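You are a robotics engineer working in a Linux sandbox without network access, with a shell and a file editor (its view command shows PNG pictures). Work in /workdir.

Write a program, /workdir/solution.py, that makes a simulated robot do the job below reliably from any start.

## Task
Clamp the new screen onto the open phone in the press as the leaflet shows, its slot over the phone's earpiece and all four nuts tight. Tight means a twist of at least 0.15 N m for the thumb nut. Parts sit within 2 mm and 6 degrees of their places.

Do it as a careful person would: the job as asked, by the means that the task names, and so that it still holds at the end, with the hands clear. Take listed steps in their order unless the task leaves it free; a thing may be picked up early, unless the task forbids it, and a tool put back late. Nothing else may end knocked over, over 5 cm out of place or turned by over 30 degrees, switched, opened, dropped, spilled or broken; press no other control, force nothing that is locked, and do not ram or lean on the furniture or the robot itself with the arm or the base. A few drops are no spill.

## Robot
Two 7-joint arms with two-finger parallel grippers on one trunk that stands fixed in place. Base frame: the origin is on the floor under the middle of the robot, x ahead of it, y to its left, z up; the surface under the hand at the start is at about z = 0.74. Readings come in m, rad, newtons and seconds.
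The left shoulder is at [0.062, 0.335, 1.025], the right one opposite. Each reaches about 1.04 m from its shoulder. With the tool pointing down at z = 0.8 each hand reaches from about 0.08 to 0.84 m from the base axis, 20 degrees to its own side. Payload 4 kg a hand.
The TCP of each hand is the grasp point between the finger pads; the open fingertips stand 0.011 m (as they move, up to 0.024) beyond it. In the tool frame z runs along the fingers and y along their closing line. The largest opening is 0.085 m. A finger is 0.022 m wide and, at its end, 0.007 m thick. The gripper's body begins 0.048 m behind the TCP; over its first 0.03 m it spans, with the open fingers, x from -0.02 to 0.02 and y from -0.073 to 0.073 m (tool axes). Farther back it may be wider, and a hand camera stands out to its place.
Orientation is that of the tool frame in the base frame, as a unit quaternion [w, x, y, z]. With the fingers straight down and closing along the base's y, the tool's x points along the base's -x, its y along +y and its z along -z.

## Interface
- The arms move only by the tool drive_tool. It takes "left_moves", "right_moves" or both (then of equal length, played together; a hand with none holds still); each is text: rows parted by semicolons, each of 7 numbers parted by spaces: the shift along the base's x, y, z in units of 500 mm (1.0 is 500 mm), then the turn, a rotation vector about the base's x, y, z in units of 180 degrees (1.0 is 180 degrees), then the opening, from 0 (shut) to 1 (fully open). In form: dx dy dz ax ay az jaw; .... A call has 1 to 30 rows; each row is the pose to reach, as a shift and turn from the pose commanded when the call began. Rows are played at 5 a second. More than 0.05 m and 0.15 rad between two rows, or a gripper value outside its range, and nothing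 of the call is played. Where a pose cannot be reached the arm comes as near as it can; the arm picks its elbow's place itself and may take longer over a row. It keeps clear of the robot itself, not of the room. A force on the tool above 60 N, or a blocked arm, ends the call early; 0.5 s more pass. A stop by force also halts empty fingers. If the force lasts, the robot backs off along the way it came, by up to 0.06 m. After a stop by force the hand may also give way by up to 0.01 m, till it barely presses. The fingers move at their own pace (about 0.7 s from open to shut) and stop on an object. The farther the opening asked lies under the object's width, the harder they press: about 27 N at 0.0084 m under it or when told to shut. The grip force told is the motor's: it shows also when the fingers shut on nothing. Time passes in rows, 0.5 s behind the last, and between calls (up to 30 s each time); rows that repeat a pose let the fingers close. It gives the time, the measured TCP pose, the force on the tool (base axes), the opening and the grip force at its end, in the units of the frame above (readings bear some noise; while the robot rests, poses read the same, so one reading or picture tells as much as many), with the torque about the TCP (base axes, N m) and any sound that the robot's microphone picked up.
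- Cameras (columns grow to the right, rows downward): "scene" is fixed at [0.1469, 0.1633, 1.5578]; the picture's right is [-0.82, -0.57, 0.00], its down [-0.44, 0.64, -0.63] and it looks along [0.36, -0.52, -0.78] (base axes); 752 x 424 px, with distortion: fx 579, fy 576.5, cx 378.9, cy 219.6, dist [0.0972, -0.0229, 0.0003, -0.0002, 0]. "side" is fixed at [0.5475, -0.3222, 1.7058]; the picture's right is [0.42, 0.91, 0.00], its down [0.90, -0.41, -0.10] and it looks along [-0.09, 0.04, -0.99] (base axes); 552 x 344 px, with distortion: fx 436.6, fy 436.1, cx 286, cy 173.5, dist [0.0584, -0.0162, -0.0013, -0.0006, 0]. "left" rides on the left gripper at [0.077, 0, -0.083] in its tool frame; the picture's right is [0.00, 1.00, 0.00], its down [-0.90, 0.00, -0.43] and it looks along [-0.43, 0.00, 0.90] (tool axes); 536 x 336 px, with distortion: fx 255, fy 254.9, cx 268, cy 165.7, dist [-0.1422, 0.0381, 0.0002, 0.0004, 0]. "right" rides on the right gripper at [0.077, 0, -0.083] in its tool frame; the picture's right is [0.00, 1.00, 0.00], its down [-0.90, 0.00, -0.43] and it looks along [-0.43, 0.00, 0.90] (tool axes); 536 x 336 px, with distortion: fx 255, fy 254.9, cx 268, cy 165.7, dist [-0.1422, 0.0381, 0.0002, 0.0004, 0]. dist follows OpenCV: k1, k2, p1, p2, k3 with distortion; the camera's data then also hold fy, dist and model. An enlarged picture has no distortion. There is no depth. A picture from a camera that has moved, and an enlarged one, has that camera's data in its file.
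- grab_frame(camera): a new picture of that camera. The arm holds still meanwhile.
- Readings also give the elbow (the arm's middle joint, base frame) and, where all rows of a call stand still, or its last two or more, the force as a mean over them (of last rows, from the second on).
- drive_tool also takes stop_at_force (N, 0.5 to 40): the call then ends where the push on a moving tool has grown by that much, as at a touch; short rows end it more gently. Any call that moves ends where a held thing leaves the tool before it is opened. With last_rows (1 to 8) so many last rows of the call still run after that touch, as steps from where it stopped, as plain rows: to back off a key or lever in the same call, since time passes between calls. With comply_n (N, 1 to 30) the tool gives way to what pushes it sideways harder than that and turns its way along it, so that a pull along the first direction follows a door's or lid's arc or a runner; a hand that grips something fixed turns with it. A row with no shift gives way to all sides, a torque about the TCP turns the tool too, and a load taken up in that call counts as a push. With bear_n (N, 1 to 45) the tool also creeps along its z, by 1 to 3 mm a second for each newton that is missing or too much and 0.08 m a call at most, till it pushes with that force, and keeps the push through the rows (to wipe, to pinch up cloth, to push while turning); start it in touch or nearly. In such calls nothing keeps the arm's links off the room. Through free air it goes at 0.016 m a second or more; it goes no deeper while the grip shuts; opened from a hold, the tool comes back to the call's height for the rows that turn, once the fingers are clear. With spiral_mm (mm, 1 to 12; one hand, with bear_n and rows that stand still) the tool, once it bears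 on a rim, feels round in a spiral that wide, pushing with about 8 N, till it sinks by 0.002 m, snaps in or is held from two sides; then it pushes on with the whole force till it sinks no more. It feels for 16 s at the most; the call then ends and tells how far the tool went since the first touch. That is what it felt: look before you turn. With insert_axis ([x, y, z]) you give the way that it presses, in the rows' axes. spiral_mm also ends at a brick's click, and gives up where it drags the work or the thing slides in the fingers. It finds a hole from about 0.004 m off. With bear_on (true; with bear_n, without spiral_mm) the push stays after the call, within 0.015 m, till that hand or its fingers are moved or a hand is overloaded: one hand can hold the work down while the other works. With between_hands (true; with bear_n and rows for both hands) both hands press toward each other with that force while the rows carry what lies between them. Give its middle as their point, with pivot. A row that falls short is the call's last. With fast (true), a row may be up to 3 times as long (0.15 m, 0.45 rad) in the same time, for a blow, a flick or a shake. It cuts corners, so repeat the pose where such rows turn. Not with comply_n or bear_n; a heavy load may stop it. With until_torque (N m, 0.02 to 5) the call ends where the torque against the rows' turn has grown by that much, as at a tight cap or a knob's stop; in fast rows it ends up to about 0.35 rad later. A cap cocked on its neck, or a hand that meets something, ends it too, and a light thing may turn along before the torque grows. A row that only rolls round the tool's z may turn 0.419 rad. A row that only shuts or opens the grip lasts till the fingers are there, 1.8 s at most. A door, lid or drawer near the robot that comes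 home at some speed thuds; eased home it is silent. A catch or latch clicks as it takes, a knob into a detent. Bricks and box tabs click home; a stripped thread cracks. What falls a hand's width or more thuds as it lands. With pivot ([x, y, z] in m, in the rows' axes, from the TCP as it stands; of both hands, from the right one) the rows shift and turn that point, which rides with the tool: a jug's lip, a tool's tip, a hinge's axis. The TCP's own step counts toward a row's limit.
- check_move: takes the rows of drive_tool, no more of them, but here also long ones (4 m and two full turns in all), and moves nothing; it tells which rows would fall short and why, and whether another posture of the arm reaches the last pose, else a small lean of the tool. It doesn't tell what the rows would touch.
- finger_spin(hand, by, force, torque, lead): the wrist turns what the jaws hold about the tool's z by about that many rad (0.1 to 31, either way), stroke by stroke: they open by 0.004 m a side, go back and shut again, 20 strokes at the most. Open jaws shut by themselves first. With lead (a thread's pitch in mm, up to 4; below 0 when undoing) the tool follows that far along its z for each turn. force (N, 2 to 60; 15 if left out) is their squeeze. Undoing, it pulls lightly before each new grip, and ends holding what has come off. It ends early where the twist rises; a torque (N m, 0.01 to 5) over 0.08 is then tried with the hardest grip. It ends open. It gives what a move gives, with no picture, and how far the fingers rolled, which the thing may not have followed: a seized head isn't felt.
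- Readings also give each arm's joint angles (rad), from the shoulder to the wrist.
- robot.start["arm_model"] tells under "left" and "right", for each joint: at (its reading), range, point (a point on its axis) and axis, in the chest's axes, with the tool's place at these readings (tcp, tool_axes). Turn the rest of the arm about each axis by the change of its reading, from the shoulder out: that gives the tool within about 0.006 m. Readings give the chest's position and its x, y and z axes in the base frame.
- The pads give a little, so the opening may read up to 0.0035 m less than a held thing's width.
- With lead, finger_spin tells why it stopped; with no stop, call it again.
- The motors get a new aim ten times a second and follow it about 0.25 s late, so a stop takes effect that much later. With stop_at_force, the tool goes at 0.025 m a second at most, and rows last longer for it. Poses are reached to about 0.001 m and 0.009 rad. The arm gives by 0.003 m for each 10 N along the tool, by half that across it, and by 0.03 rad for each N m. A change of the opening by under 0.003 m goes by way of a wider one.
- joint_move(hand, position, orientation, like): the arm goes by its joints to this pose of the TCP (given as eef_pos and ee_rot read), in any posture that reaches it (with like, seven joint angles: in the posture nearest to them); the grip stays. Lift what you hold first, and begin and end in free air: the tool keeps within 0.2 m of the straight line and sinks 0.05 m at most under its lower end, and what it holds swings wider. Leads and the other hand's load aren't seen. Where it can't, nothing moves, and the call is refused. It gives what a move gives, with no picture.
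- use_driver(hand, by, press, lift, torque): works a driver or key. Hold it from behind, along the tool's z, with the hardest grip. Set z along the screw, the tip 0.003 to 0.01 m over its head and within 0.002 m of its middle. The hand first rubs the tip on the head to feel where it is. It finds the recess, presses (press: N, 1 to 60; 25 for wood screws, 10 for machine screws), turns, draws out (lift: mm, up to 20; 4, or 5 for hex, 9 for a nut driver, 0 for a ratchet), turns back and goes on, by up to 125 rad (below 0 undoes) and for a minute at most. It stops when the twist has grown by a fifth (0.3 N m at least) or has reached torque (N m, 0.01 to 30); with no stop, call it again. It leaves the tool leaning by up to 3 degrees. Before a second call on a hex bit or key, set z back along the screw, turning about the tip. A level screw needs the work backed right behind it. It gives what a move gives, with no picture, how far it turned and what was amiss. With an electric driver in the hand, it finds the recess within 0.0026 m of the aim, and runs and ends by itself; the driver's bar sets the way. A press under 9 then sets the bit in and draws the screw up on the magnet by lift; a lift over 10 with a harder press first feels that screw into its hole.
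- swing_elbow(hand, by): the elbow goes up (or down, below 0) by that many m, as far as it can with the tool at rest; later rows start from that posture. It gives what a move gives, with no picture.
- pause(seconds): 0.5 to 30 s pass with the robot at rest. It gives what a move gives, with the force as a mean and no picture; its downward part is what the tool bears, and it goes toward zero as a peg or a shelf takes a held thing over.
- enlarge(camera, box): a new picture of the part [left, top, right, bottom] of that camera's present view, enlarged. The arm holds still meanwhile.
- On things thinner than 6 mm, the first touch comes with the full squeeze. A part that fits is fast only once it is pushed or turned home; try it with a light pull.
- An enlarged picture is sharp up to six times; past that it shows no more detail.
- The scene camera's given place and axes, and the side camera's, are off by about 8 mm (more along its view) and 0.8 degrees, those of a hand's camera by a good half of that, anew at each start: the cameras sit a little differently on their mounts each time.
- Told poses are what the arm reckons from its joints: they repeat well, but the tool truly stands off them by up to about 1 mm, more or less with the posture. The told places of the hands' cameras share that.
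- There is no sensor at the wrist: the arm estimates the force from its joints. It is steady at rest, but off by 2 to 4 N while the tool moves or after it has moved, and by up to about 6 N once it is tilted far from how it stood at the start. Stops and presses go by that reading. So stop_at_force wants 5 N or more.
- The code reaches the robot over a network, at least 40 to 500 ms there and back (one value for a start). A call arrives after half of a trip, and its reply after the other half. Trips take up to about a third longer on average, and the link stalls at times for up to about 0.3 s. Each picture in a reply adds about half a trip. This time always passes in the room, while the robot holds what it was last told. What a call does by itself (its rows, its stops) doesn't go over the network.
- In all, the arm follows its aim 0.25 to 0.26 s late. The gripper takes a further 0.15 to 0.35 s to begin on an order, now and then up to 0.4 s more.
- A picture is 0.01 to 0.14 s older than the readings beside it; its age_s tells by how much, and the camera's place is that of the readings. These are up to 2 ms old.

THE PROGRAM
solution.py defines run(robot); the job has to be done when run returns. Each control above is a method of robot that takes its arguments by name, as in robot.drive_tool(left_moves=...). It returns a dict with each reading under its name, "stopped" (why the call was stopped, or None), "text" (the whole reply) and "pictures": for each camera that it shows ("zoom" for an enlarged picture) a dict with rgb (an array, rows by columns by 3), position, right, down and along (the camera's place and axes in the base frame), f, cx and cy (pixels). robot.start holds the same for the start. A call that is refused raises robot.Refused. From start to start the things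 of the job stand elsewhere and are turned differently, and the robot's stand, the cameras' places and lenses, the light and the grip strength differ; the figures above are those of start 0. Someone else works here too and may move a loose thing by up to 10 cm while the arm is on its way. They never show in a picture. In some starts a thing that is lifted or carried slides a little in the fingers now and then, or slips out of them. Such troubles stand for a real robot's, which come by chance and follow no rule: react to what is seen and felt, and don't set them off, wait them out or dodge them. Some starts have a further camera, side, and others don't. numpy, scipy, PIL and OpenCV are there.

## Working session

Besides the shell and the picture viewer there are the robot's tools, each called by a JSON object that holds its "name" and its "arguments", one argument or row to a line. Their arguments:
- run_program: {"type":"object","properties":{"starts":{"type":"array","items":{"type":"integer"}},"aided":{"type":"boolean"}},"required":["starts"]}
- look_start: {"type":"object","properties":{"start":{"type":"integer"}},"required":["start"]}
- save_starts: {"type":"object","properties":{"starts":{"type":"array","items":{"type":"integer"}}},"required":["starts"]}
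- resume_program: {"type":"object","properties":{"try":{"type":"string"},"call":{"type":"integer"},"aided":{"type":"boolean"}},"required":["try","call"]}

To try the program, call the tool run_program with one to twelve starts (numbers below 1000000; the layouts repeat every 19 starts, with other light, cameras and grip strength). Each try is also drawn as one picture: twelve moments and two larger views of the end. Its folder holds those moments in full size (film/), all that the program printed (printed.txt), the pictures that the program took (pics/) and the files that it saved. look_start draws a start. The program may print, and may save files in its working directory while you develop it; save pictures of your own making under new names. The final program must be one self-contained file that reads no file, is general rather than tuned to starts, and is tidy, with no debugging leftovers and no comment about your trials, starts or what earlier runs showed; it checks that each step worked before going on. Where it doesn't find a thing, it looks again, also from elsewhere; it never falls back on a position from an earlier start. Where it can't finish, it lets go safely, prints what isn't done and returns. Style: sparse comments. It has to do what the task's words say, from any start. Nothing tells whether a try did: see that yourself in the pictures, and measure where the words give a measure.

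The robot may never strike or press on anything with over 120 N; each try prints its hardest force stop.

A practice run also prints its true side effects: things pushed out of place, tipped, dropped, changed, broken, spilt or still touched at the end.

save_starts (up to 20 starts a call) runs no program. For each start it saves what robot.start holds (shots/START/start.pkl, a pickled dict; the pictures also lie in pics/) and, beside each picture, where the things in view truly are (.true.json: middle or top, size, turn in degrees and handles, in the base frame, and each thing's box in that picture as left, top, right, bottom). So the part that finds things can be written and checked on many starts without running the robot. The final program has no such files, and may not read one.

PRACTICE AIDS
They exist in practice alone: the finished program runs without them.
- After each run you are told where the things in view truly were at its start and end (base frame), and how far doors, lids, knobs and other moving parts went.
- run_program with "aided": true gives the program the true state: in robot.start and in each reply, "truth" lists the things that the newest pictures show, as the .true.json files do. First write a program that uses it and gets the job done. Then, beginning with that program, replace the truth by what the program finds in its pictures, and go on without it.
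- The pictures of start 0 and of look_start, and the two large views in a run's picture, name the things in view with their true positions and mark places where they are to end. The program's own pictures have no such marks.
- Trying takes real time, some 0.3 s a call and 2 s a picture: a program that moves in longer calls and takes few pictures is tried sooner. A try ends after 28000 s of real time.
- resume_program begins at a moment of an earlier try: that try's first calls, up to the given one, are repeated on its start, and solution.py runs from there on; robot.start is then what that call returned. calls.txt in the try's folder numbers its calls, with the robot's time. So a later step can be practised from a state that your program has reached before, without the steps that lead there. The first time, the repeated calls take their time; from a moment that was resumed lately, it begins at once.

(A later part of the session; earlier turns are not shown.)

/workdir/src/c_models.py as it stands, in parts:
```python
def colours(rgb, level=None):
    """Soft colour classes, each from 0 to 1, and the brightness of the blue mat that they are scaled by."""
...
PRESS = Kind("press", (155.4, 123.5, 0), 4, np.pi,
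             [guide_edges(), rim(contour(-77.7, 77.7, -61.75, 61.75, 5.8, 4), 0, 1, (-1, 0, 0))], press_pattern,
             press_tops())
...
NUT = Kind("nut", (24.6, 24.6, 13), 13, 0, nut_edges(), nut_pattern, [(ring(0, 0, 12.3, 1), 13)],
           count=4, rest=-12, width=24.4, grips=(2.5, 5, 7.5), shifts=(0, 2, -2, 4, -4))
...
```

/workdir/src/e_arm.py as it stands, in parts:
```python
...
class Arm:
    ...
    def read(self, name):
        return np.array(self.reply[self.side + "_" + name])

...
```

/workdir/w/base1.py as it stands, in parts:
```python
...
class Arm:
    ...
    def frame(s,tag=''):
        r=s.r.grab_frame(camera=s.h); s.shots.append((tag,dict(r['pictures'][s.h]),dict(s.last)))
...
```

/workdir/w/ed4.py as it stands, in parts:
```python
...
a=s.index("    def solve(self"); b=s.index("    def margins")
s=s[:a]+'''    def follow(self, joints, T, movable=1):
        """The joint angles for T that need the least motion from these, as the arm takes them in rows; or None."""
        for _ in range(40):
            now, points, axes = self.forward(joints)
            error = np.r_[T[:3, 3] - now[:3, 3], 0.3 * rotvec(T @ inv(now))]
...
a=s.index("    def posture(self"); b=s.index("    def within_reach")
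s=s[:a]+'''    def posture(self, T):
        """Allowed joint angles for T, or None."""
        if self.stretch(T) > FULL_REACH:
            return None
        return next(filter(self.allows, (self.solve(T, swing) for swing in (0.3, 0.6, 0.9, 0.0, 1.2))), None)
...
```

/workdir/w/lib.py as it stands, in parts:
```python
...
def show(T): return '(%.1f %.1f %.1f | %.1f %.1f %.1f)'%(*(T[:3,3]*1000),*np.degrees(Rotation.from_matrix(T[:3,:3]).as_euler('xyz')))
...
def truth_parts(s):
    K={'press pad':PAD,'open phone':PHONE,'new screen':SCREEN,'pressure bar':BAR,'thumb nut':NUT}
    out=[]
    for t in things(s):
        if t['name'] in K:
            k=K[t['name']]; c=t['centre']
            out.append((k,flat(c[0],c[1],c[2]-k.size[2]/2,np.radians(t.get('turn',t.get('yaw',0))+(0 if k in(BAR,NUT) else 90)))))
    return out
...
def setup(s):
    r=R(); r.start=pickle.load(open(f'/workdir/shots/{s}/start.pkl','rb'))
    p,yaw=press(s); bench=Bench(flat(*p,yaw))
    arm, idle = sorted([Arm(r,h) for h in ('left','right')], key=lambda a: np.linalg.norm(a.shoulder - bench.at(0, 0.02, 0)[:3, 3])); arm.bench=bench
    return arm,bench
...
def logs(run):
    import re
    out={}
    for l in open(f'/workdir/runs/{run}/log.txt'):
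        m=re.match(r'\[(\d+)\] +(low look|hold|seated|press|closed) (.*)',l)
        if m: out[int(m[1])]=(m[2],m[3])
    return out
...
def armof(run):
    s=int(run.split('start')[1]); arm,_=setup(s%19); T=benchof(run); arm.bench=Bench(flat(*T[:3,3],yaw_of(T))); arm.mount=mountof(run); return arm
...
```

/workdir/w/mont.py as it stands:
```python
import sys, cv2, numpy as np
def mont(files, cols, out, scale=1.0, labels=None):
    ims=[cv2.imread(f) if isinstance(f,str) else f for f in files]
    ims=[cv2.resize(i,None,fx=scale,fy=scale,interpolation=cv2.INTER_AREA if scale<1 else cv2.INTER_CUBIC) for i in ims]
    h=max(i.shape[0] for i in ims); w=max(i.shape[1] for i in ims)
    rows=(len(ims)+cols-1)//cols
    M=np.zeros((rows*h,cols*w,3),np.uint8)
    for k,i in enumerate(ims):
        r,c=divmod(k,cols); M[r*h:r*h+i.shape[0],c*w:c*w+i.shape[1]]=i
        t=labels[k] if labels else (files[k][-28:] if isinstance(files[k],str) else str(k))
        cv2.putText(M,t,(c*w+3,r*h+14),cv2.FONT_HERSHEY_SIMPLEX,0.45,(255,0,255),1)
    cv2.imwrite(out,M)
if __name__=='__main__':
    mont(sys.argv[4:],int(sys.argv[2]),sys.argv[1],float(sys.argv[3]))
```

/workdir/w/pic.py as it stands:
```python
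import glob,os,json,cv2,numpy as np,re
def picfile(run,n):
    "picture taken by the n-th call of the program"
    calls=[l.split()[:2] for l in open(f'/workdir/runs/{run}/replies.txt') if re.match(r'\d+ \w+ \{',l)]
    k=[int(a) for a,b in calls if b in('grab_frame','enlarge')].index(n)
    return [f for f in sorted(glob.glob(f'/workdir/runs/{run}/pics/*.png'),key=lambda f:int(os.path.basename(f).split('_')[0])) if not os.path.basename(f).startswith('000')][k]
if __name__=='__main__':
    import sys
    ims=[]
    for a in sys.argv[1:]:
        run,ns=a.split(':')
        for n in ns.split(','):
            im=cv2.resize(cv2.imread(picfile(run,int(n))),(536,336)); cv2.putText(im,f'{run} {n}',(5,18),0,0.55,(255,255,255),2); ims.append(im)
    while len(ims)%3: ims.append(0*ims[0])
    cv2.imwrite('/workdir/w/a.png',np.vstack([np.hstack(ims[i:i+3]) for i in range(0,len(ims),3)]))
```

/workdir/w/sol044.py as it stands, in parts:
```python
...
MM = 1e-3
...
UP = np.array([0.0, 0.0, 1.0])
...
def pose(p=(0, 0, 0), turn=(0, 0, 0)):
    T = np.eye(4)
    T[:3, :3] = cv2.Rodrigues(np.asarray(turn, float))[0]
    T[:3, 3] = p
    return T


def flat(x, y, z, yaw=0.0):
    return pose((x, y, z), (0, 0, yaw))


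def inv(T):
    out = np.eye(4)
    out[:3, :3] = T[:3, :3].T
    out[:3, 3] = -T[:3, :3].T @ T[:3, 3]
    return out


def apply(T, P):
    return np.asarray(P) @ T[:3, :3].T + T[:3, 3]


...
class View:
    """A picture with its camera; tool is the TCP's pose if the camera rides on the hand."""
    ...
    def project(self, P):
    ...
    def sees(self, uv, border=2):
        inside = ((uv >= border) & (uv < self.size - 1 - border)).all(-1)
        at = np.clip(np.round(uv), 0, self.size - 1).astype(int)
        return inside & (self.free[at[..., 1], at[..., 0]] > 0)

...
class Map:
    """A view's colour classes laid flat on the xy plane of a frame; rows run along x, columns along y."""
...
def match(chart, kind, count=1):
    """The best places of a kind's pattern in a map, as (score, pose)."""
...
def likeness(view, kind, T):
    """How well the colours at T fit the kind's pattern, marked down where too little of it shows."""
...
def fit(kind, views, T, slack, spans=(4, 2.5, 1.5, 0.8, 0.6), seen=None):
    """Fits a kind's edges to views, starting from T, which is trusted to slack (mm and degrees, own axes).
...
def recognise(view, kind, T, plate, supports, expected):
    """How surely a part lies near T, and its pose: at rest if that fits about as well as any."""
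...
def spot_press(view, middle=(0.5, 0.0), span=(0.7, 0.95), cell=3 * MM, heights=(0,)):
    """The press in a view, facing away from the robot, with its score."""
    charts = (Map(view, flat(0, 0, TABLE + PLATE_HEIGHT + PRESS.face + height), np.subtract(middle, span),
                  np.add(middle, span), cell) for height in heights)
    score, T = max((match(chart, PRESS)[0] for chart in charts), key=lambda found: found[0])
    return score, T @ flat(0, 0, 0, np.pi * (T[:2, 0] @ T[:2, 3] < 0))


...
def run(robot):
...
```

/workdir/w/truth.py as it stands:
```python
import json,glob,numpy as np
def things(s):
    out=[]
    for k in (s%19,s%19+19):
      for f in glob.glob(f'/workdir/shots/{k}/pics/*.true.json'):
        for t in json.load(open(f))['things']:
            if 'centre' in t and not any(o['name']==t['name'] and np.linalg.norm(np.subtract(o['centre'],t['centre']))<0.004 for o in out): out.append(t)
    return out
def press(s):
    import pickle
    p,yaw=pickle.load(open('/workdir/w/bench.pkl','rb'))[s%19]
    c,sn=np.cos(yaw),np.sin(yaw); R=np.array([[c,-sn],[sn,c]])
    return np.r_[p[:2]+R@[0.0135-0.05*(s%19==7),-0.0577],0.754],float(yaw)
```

View /workdir/w/b.png

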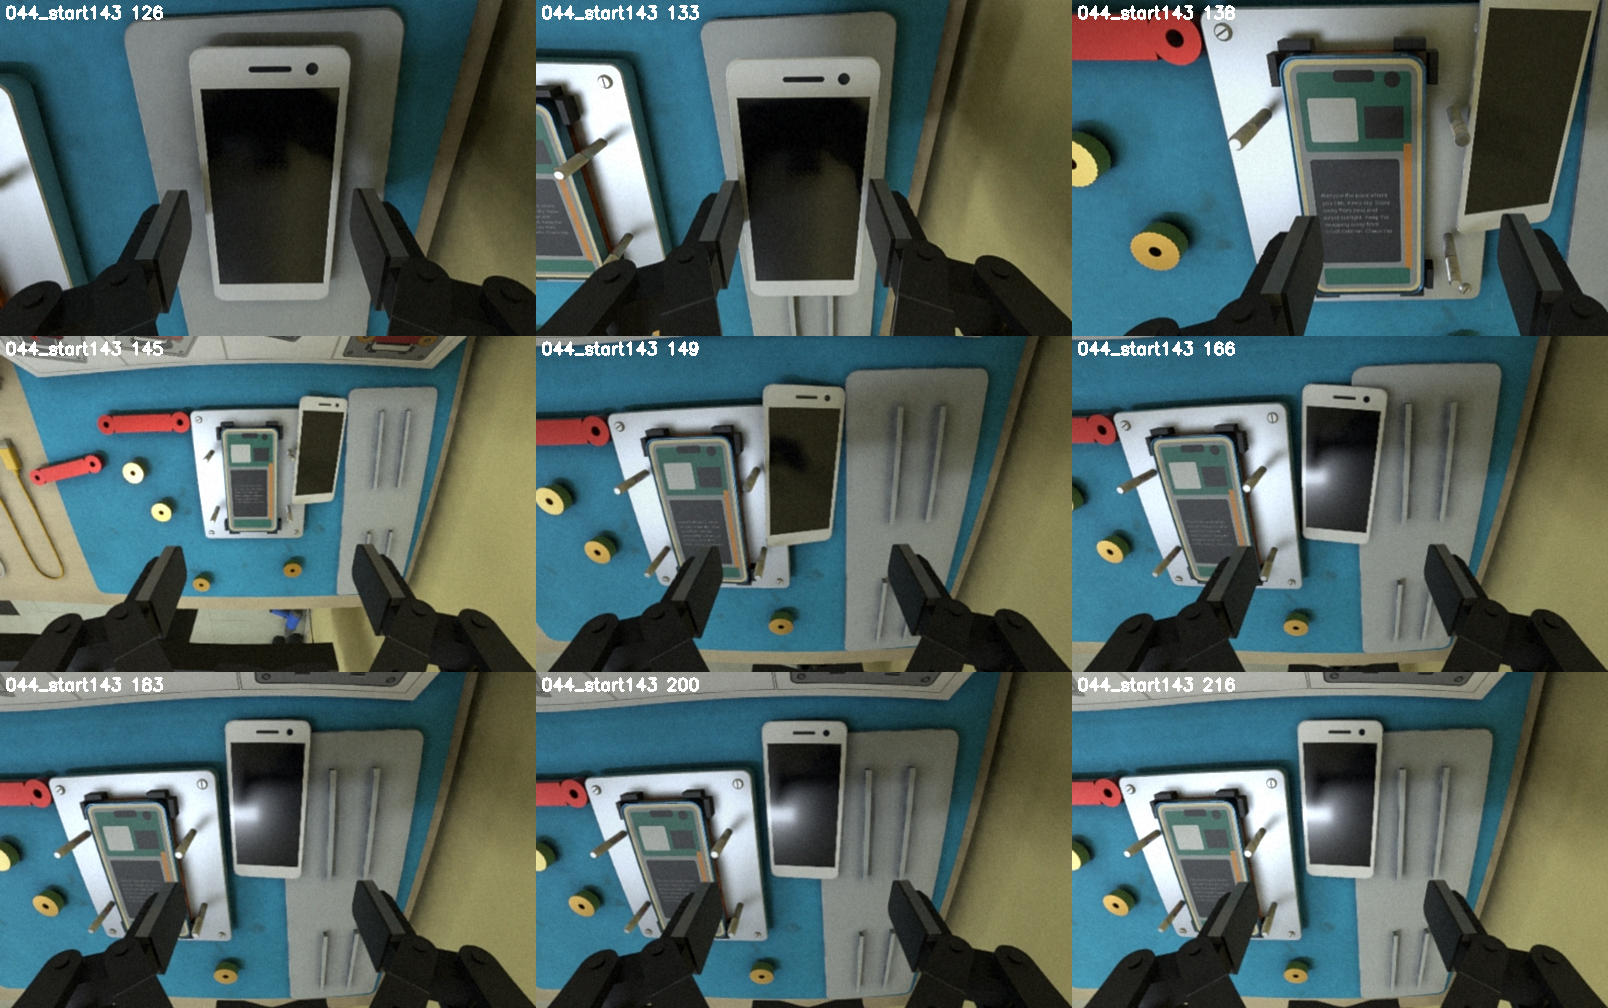

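View /workdir/w/a.png

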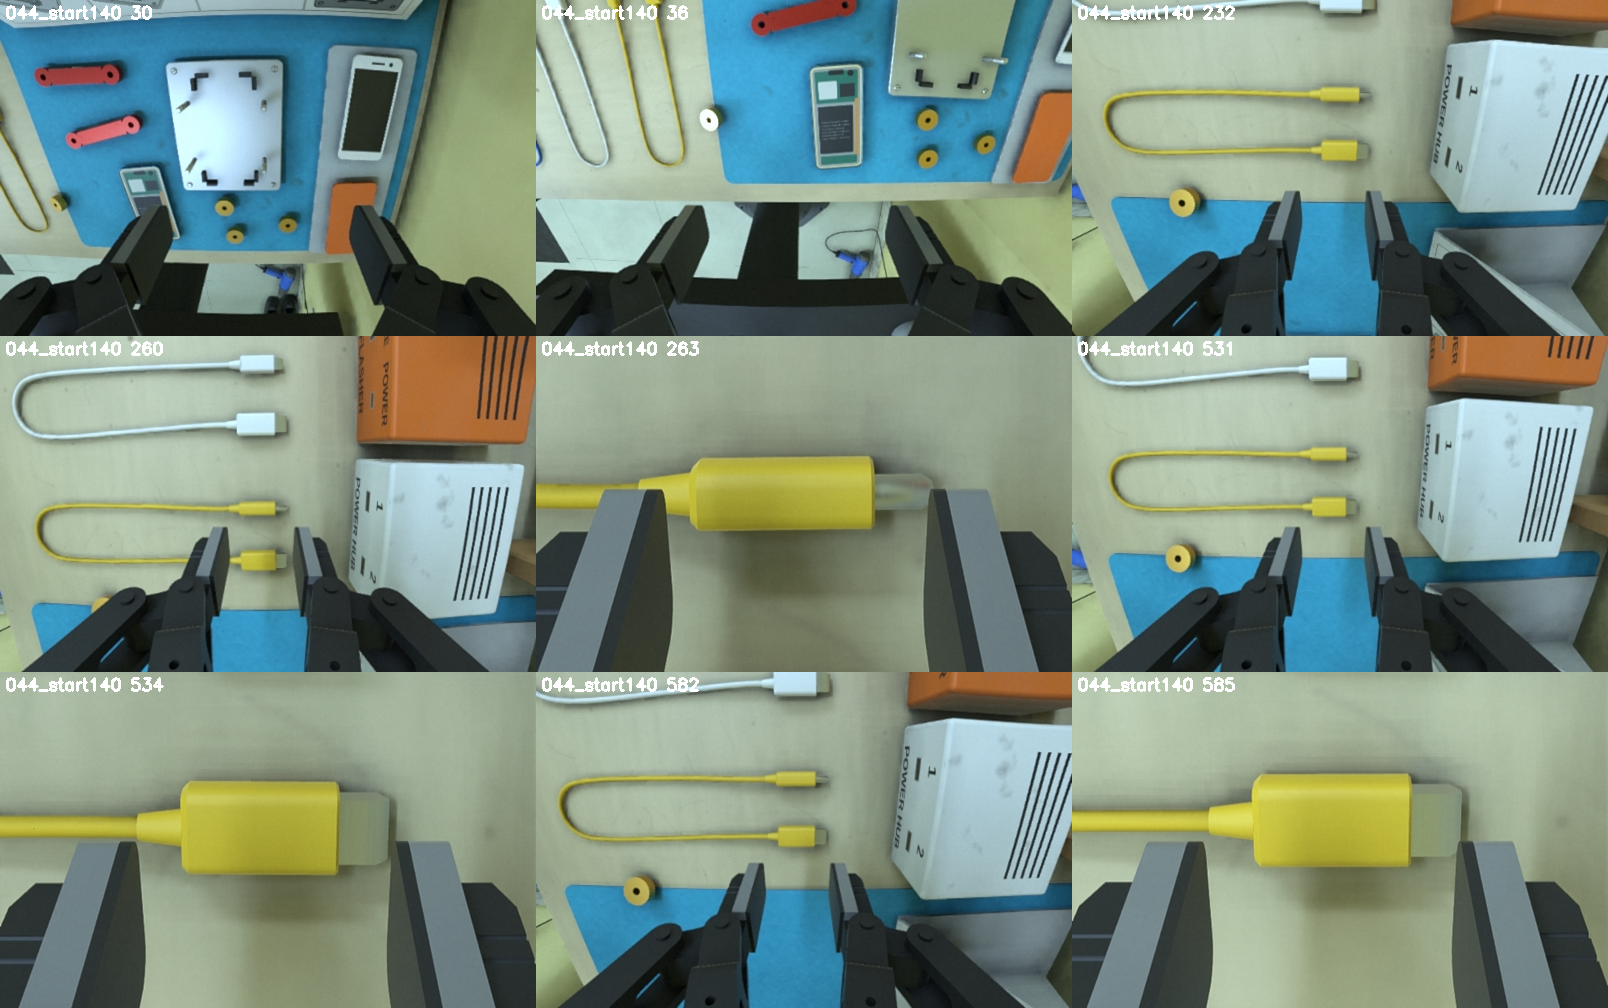

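```bash
cd /workdir; cat > w/t23.py <<'EOF'
exec(open('/workdir/w/lib.py').read())
arm,_=setup(140%19); b=arm.bench; print(show(b.frame))
def vw(run,n,arm,opening=0.085):
    f=glob.glob(f'/workdir/runs/{run}/pics/{n:03d}_*.png')[0]; d=json.load(open(f[:-4]+'.json')); d['rgb']=cv2.imread(f)[:,:,::-1]
    tool=View(d).told@inv(arm.camera); return View(d,tool,opening,arm.mount)
nut=flat(0.515,0.005,0.7415)
if __name__=='__main__':
  for n in (30,33,36,39,42,45,48,51,54,57,60,63,66,68,71,232,531,582):
    v=vw('044_start140',n,arm,0.085 if n<200 else 0.03)
    ch=Map(v,b.frame@pose((NUT.rest+NUT.face)*UP),(-0.3,-0.25),(0.14,0.41),1.5*MM)
    out=[]
    for sc,T in match(ch,NUT,8):
        p=apply(inv(b.frame),T[:3,3])
        if p[1]>0.23:
            s,T2=recognise(v,NUT,T,b.frame[2,3],[],False); ag=fit(NUT,[v],T,(4,4,4,2,2,4))[1]
            out.append('(%d %d) m%.2f r%.2f a%.2f l%.2f'%(p[0]*1e3,p[1]*1e3,sc,s,ag,likeness(v,NUT,T2)))
    hsv=cv2.cvtColor(v.rgb.astype(np.float32)/255,cv2.COLOR_RGB2HSV)
    def at(p):
        uv=v.project(p); 
        return np.round(hsv[int(uv[1]),int(uv[0])]/(1,1,v.level),2) if v.sees(uv) else None
    print(n,out,'nut',at(apply(nut,(0.008,0,0.013))),'table',at(apply(nut,(0,0.025,0))),'plug',at(np.array((0.657,0.053,0.748))))
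EOF
python3 w/t23.py
```

```text
(620.5 -254.7 754.0 | 0.0 0.0 0.0)
30 ['(-94 255) m0.11 r0.08 a0.67 l0.11', '(0 290) m0.06 r0.02 a0.39 l0.04', '(-28 297) m0.06 r0.00 a0.15 l0.03'] nut [53.91  0.46  0.93] table [68.78  0.23  1.1 ] plug None
33 ['(39 350) m0.32 r0.00 a0.19 l0.30', '(39 305) m0.29 r0.09 a0.31 l0.27', '(-94 260) m0.24 r0.09 a0.54 l0.15', '(22 339) m0.13 r0.04 a0.33 l0.13', '(21 296) m0.10 r0.00 a0.09 l-0.02', '(55 339) m0.06 r0.00 a0.28 l0.08'] nut [53.93  0.46  1.19] table [110.53   0.11   1.07] plug [59.35  0.48  1.19]
36 ['(15 342) m0.23 r0.00 a0.24 l0.16', '(12 299) m0.18 r0.05 a0.32 l0.15', '(-28 351) m0.09 r0.00 a0.10 l0.08', '(-17 308) m0.09 r0.00 a0.11 l0.08', '(-2 353) m0.08 r0.00 a0.11 l0.07'] nut [180.     0.02   1.34] table [108.     0.1    1.05] plug None
39 ['(-97 257) m0.13 r0.07 a0.62 l0.12', '(-107 285) m0.08 r0.00 a0.20 l0.01', '(-130 296) m0.05 r0.00 a0.17 l0.06'] nut [54.26  0.44  1.11] table [57.35  0.35  1.03] plug None
42 [] nut None table None plug None
45 ['(-32 303) m0.15 r0.00 a0.09 l0.11', '(-61 338) m0.14 r0.00 a0.23 l0.08', '(-97 258) m0.11 r0.06 a0.55 l0.10', '(-77 348) m0.09 r0.00 a0.11 l0.09', '(-67 302) m0.09 r0.00 a0.14 l0.06'] nut [58.8   0.44  1.25] table [79.41  0.18  1.04] plug None
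48 ['(37 309) m0.55 r0.00 a0.26 l0.51', '(37 356) m0.32 r0.00 a0.15 l0.31', '(-106 270) m0.16 r0.00 a0.15 l0.13', '(21 345) m0.13 r0.00 a0.25 l0.13', '(18 305) m0.06 r0.04 a0.31 l0.11'] nut [60.65  0.41  1.36] table [105.     0.12   1.03] plug [57.95  0.62  1.13]
51 ['(40 345) m0.37 r0.13 a0.38 l0.34', '(42 290) m0.29 r0.10 a0.35 l0.30', '(24 335) m0.12 r0.00 a0.16 l0.14', '(22 293) m0.11 r0.00 a0.19 l0.12', '(-91 257) m0.08 r0.05 a0.41 l0.12'] nut [76.36  0.38  0.17] table [85.71  0.15  1.07] plug [61.38  0.42  1.21]
54 ['(37 300) m0.54 r0.00 a0.24 l0.54', '(37 342) m0.52 r0.00 a0.26 l0.50', '(18 294) m0.12 r0.00 a0.29 l0.17', '(18 339) m0.12 r0.00 a0.19 l0.11', '(-22 338) m0.07 r0.00 a0.19 l0.05'] nut [77.31  0.2   1.42] table [100.     0.13   1.05] plug [59.46  0.56  1.11]
57 [] nut None table None plug None
60 ['(-98 264) m0.40 r0.22 a0.60 l0.36', '(-26 354) m0.18 r0.00 a0.13 l0.17', '(-140 338) m0.17 r0.09 a0.32 l0.17', '(6 302) m0.13 r0.00 a0.26 l0.09', '(-70 354) m0.12 r0.00 a0.06 l0.11'] nut [52.86  0.51  1.02] table [107.37   0.11   1.06] plug None
63 ['(-145 341) m0.17 r0.00 a0.06 l0.16', '(-110 308) m0.15 r0.00 a0.07 l0.16', '(-140 311) m0.10 r0.00 a0.12 l0.04', '(-164 335) m0.08 r0.00 a0.05 l0.09', '(-127 296) m0.06 r0.00 a0.02 l0.06'] nut [83.51  0.3   1.51] table [112.5    0.09   1.04] plug None
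66 [] nut None table None plug None
68 [] nut None table None plug None
71 [] nut None table None plug None
232 ['(30 314) m0.61 r0.00 a0.23 l0.57', '(-103 269) m0.46 r0.30 a0.80 l0.35', '(30 360) m0.32 r0.00 a0.08 l0.24', '(-151 336) m0.17 r0.00 a0.24 l0.10', '(13 350) m0.14 r0.00 a0.07 l0.15', '(-152 356) m0.11 r0.00 a0.11 l0.10', '(-19 351) m0.10 r0.00 a0.06 l0.07', '(10 311) m0.10 r0.00 a0.22 l0.15'] nut [56.96  0.4   1.09] table [95.    0.13  0.99] plug [58.15  0.69  1.04]
531 ['(30 314) m0.61 r0.00 a0.28 l0.56', '(-103 267) m0.44 r0.32 a0.94 l0.32', '(31 350) m0.31 r0.00 a0.27 l0.31', '(-151 336) m0.17 r0.00 a0.15 l0.10', '(15 360) m0.13 r0.00 a0.16 l0.13', '(-152 356) m0.10 r0.00 a0.13 l0.09', '(-86 278) m0.09 r0.00 a0.26 l0.11', '(-20 362) m0.09 r0.00 a0.11 l0.07'] nut [55.96  0.42  1.15] table [97.5   0.13  0.99] plug [58.17  0.69  1.04]
582 ['(30 314) m0.62 r0.00 a0.10 l0.71', '(-101 267) m0.49 r0.00 a0.24 l0.40', '(31 350) m0.31 r0.00 a0.22 l0.32', '(-149 336) m0.19 r0.00 a0.13 l-0.03', '(15 360) m0.14 r0.00 a0.09 l0.13', '(-152 356) m0.12 r0.00 a0.09 l0.11', '(-25 362) m0.10 r0.00 a0.07 l0.08', '(-133 353) m0.09 r0.00 a0.12 l0.08'] nut [58.18  0.41  0.93] table [93.91  0.14  0.99] plug [57.98  0.69  1.01]
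```

```bash
cd /workdir; cat > w/t24.py <<'EOF'
__name__='x'; exec(open('/workdir/w/t23.py').read())
ims=[]
for n in (30,33,36,39,45,48,51,54,60,63,531,582):
    v=vw('044_start140',n,arm,0.085 if n<200 else 0.03)
    u=np.round(v.project(apply(nut,(0,0,0.013)))).astype(int)
    g=colours(v.rgb,v.level)[0]['gold']; hsv=cv2.cvtColor(v.rgb.astype(np.float32)/255,cv2.COLOR_RGB2HSV)
    crop=lambda a: cv2.resize(cv2.getRectSubPix(a,(70,70),(float(u[0]),float(u[1]))),(210,210),interpolation=cv2.INTER_NEAREST)
    im=np.vstack([crop(v.rgb[:,:,::-1].copy()),crop(cv2.merge([(g*255).astype(np.uint8)]*3))]); cv2.putText(im,str(n),(5,18),0,0.55,(0,0,255),2); ims.append(im)
    h=cv2.getRectSubPix(hsv,(40,40),(float(u[0]),float(u[1]))).reshape(-1,3); m=(h[:,0]<70)&(h[:,1]>0.35)&(h[:,2]>0.5*v.level)
    print(n,v.level,m.sum(),np.percentile(h[m]/(1,1,v.level),(20,50,80),axis=0).T.ravel() if m.any() else '')
cv2.imwrite('/workdir/w/a.png',np.vstack([np.hstack(ims[:6]),np.hstack(ims[6:])]))
EOF
python3 w/t24.py
```

```text
(620.5 -254.7 754.0 | 0.0 0.0 0.0)
30 0.6392157 178 [54.83 59.34 63.1   0.4   0.43  0.52  0.6   0.8   1.12]
33 0.6392157 174 [53.84 55.   57.25  0.44  0.47  0.5   0.9   1.13  1.21]
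36 0.74509805 3 [62.7  64.8  67.75  0.36  0.37  0.39  0.52  0.52  0.54]
39 0.7529412 205 [53.63 55.96 59.39  0.42  0.45  0.51  0.62  0.99  1.07]
45 0.70980394 223 [56.42 58.94 62.92  0.4   0.43  0.47  1.11  1.21  1.27]
48 0.65882355 259 [55.17 57.78 60.55  0.4   0.44  0.48  1.18  1.28  1.34]
51 0.6745098 80 [55.65 56.94 61.59  0.38  0.42  0.46  0.61  0.81  1.22]
54 0.7019608 18 [58.67 60.29 63.39  0.39  0.45  0.49  0.64  0.66  0.72]
60 0.627451 409 [52.4  52.97 54.7   0.48  0.52  0.54  0.83  0.98  1.05]
63 0.6392157 12 [65.4  67.16 69.09  0.4   0.47  0.48  0.63  0.69  0.8 ]
531 0.72156864 534 [51.78 52.72 53.73  0.48  0.51  0.53  0.91  1.08  1.15]
582 0.6745098 592 [51.33 51.93 52.58  0.5   0.53  0.54  0.81  1.01  1.08]
```

View /workdir/w/a.png

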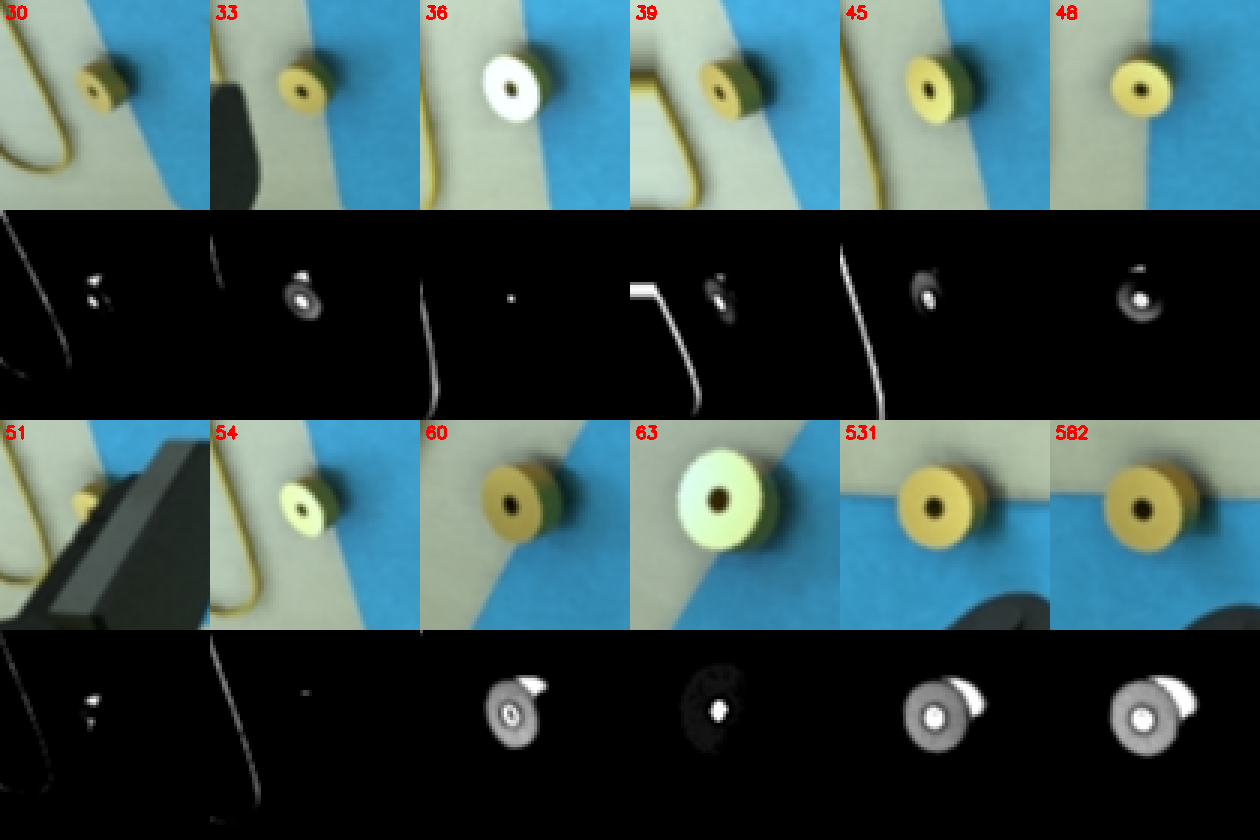

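```bash
cd /workdir; nproc; cat > w/t25.py <<'EOF'
__name__='x'; exec(open('/workdir/w/t23.py').read())
log=lambda *a:None
def recal(run):
    s=int(run.split('start')[1]); arm,b=setup(s%19); frame=b.frame; views=[];seen=[]
    fs=sorted(glob.glob(f'/workdir/runs/{run}/pics/*.png'),key=lambda f:int(os.path.basename(f).split('_')[0])); fs=[f for f in fs if not os.path.basename(f).startswith('000')]
    for f in fs[:5]:
        if 'zoom' not in f: break
        v=vw(run,int(os.path.basename(f).split('_')[0]),arm)
        sc,T=spot_press(v,frame[:2,3],(0.1,0.1),1.5*MM); T,a=fit(PRESS,[v],T,(5,5,8,1.5,1.5,4),(4,3,2,1)); views.append(v); seen.append(inv(v.T)@T)
    frame,a,mount=fit(PRESS,views,frame,(15,15,.1,.05,.05,4),(1.5,1.5,1,.7,.6),seen)
    open(f'/workdir/runs/{run}/log.txt','w').write(f'[25] press {a} {show(frame)} mount {show(mount)}\n'); print(run,a,show(frame),show(mount))
for s in range(138,150): recal(f'044_start{s}')
arm=armof('044_start143'); ims=[]
for n in (145,149,166,183):
    v=vw('044_start143',n,arm); F=flat(0.603,-0.461,0.753,np.radians(2))
    x,y=np.meshgrid(np.arange(0.1,-0.2,-0.0004),np.arange(0.1,-0.06,-0.0004),indexing='ij'); uv=v.project(apply(F,np.stack([x,y,0*x],-1))).astype(np.float32)
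    im=cv2.remap(v.rgb[:,:,::-1].copy(),uv[...,0],uv[...,1],cv2.INTER_CUBIC)
    for X in range(-200,101,20): cv2.putText(im,str(X),(0,int((100-X)/.4)),0,0.4,(0,0,255)); cv2.line(im,(170,int((100-X)/.4)),(190,int((100-X)/.4)),(0,0,255))
    for Y in range(-40,101,20): cv2.line(im,(int((100-Y)/.4),240),(int((100-Y)/.4),260),(0,0,255))
    ims.append(im)
cv2.imwrite('/workdir/w/a.png',np.hstack(ims))
EOF
time python3 w/t25.py
cat > w/t26.py <<'EOF'
__name__='x'; exec(open('/workdir/w/t23.py').read())
from multiprocessing import Pool
log=lambda *a:None
def firsts(run,k=3):
    fs=sorted(int(os.path.basename(f).split('_')[0]) for f in glob.glob(f'/workdir/runs/{run}/pics/*.png') if 'zoom' not in f); return [n for n in fs if n][:k]
def one(run):
    arm=armof(run); s=int(run.split('start')[1]); out=[]
    for n in firsts(run):
        v=vw(run,n,arm); sm=cv2.GaussianBlur(v.rgb.astype(np.float32),(0,0),0.7); c=colours(v.rgb,v.level)[0]
        mat=np.median(v.rgb[c['blue']>0.5],axis=0)
        def col(P):
            uv=v.project(P); ok=v.sees(uv)
            return np.median(sm[uv[ok,1].round().astype(int),uv[ok,0].round().astype(int)],axis=0) if ok.mean()>0.9 else None
        ring=np.array([(0.008*np.cos(a),0.008*np.sin(a),0.013) for a in np.arange(12)*np.pi/6])
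        nuts=[col(apply(T,ring)) for k,T in truth_parts(s%19) if k is NUT]
        table=col(apply(arm.bench.frame,[(x,0.28,-0.014) for x in np.linspace(-0.15,0.0,9)]))
        out.append((s,mat,[x for x in nuts if x is not None],table))
    return out
runs=[os.path.basename(r) for k in ('025','026','027','030','032','044') for r in glob.glob(f'/workdir/runs/{k}_*')]
import sys; sys.modules['x']=sys.modules['__main__']
D=sum(map(one,runs),[]); pickle.dump(D,open('/workdir/w/col.pkl','wb')); print(len(D))
EOF
time python3 w/t26.py
```

```text
2
(620.5 -254.7 754.0 | 0.0 0.0 0.0)
044_start138 0.8795180722891566 (669.9 -254.6 754.0 | -0.0 -0.0 -0.1) (4.3 -3.5 5.9 | -0.1 0.4 -0.1)
044_start139 0.8729016786570744 (670.1 -254.3 754.0 | 0.0 -0.0 0.1) (3.7 -1.9 -2.8 | -0.1 0.2 0.0)
044_start140 0.8811764705882353 (620.8 -255.6 754.0 | -0.0 -0.0 -0.1) (3.2 2.3 0.2 | -0.4 0.1 0.0)
044_start141 0.9237472766884531 (725.2 293.4 754.0 | 0.0 -0.0 44.9) (-1.4 2.9 2.7 | -0.2 -0.2 -0.0)
044_start142 0.8704358068315665 (569.5 -306.4 754.0 | -0.0 0.0 -0.1) (-4.6 1.6 -10.3 | -0.3 0.0 0.1)
044_start143 0.8630460448642266 (569.9 -305.3 754.0 | 0.0 -0.1 0.0) (-1.1 -0.3 -8.2 | -0.2 0.2 0.7)
044_start144 0.8947368421052632 (569.6 -255.3 754.0 | -0.0 -0.0 0.2) (1.0 -3.7 7.4 | 0.1 0.1 0.3)
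044_start145 0.8997613365155132 (519.2 -255.4 754.0 | 0.0 -0.0 -0.0) (-1.4 0.4 0.0 | -0.1 0.2 -0.0)
044_start146 0.9142236699239956 (519.4 -355.5 754.0 | 0.0 -0.0 -0.1) (-8.9 -1.6 -3.5 | -0.1 0.0 0.3)
044_start147 0.8920086393088553 (470.5 -354.6 754.0 | -0.0 0.1 0.0) (0.8 -0.9 2.4 | 0.2 -0.2 -0.1)
044_start148 0.9031476997578692 (671.0 -254.7 754.0 | 0.0 -0.0 -0.1) (-1.3 -2.5 4.4 | 0.1 -0.2 0.2)
044_start149 0.8988030467899891 (619.5 -354.8 754.0 | -0.0 0.0 -0.1) (-3.4 0.1 -1.5 | 0.4 -0.6 0.4)
(620.5 -254.7 754.0 | 0.0 0.0 0.0)
216
real	0m19.980s
user	0m19.702s
sys	0m0.284s

real	0m11.172s
user	0m10.765s
sys	0m0.481s
```

View /workdir/w/a.png

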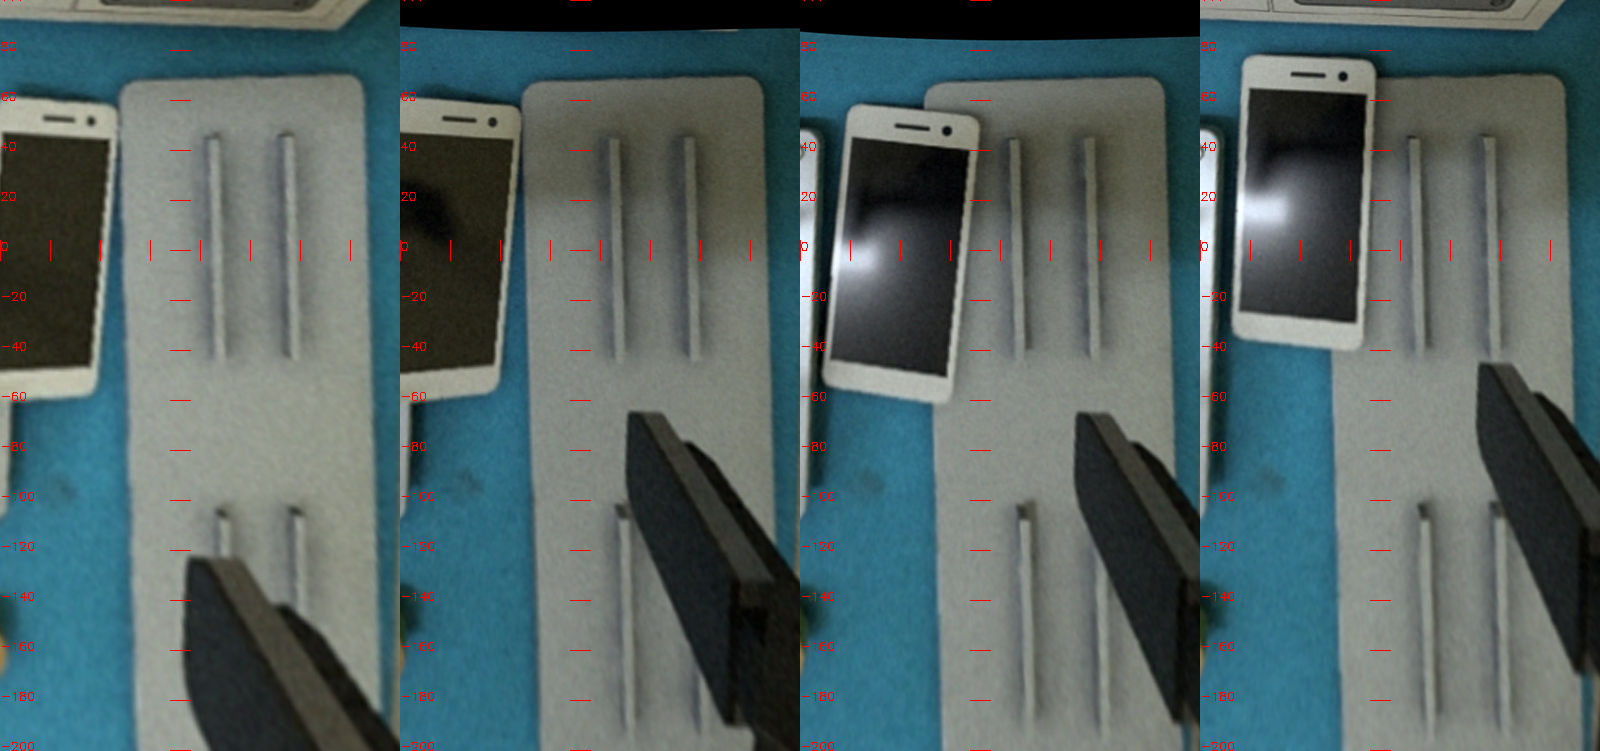

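```bash
cd /workdir; cat > w/t27.py <<'EOF'
import pickle,numpy as np,cv2
np.set_printoptions(precision=2,suppress=True,linewidth=200)
D=pickle.load(open('/workdir/w/col.pkl','rb'))
hsv=lambda c: cv2.cvtColor(np.float32(c).reshape(-1,1,3)/255,cv2.COLOR_RGB2HSV)[:,0]
M=np.array([m for s,m,n,t in D]); print('mat',np.percentile(M/M[:,1:2],(0,5,50,95,100),axis=0).T, np.percentile(M[:,2],(0,5,50,95,100)))
print([(s,np.round(m)) for s,m,n,t in D if s==140])
ref=np.median(M/M[:,1:2],axis=0)
for name,pw in (('raw',(0,0,0)),('B',(0,0,1)),('B-R',None),('RB',(1,0,1)),('R.5B',(0.5,0,1))):
    N=[];Tb=[];S=[]
    for s,m,n,t in D:
        r=ref/(m/m[1]); g=r**np.array(pw) if pw else np.array([r[2]**-0.8,1,r[2]])
        for c in n:
            if c.max()<235: N.append(hsv(c*g)[0]/(1,1,(m*g).max()/255)); S.append(s)
        if t is not None: Tb.append(hsv(t*g)[0]/(1,1,(m*g).max()/255))
    N=np.array(N);Tb=np.array(Tb);S=np.array(S); k=(N[:,0]<90)&(N[:,1]>0.25)
    print(name,'nut h',np.percentile(N[k,0],(1,5,50,95,99)),'s',np.percentile(N[k,1],(1,5,50,95,99)),'140:',np.median(N[k&(S==140)],axis=0),'| table h',np.percentile(Tb[:,0],(1,5,50,95,99)),'s',np.percentile(Tb[:,1],(1,5,50,95,99)))
import collections
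by=collections.defaultdict(list)
for s,m,n,t in D:
    for c in n:
        if c.max()<235 and hsv(c)[0,0]<90: by[s].append(np.r_[np.log(m/m[1])[[0,2]],np.log(c/c[1])[[0,2]],m[1]])
X=np.array([np.median(v,axis=0) for v in by.values()]); print(np.corrcoef(X.T)); print(X.std(0))
for s,x in sorted(zip(by,X),key=lambda e:-e[1][3])[:6]: print(s,x)
EOF
python3 w/t27.py
```

```text
mat [[0.37 0.41 0.45 0.5  0.53]
 [1.   1.   1.   1.   1.  ]
 [1.07 1.14 1.2  1.26 1.31]] [ 97.   121.75 145.   173.   190.  ]
[(140, array([ 48., 124., 163.])), (140, array([ 46., 125., 163.])), (140, array([ 56., 148., 190.]))]
raw nut h [33.51 37.91 41.83 51.09 58.18] s [0.33 0.44 0.61 0.76 0.81] 140: [50.43  0.6   0.85] | table h [ 30.56  36.14  46.77 124.43 208.26] s [0.06 0.1  0.2  0.31 0.4 ]
B nut h [32.87 37.73 41.96 51.3  58.2 ] s [0.32 0.45 0.61 0.76 0.8 ] 140: [50.93  0.63  0.91] | table h [ 24.86  31.15  46.64  93.84 185.64] s [0.05 0.1  0.21 0.27 0.35]
B-R nut h [35.81 38.04 41.73 49.1  59.16] s [0.31 0.46 0.61 0.76 0.79] 140: [46.14  0.66  0.97] | table h [ 30.08  36.44  45.8   92.68 188.95] s [0.05 0.1  0.21 0.27 0.3 ]
RB nut h [36.82 37.89 41.26 48.33 56.5 ] s [0.31 0.46 0.61 0.76 0.8 ] 140: [39.41  0.68  1.09] | table h [ 27.1   35.5   44.64  74.08 185.8 ] s [0.05 0.11 0.22 0.27 0.29]
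R.5B nut h [36.58 38.65 41.69 49.13 56.27] s [0.32 0.45 0.61 0.76 0.79] 140: [45.53  0.66  0.99] | table h [ 28.    37.73  45.11  83.16 185.8 ] s [0.05 0.11 0.22 0.26 0.3 ]
[[ 1.   -0.7   0.73 -0.13  0.1 ]
 [-0.7   1.   -0.55  0.32 -0.13]
 [ 0.73 -0.55  1.   -0.66  0.16]
 [-0.13  0.32 -0.66  1.   -0.3 ]
 [ 0.1  -0.13  0.16 -0.3   1.  ]]
[ 0.05  0.03  0.05  0.09 12.05]
73 [ -0.84   0.2    0.14  -0.58 105.  ]
117 [ -0.84   0.25   0.16  -0.61 107.  ]
93 [-0.83  0.18  0.17 -0.62 94.  ]
78 [ -0.82   0.23   0.18  -0.63 112.  ]
135 [ -0.78   0.23   0.19  -0.64 116.  ]
72 [ -0.79   0.22   0.21  -0.64 134.  ]
```

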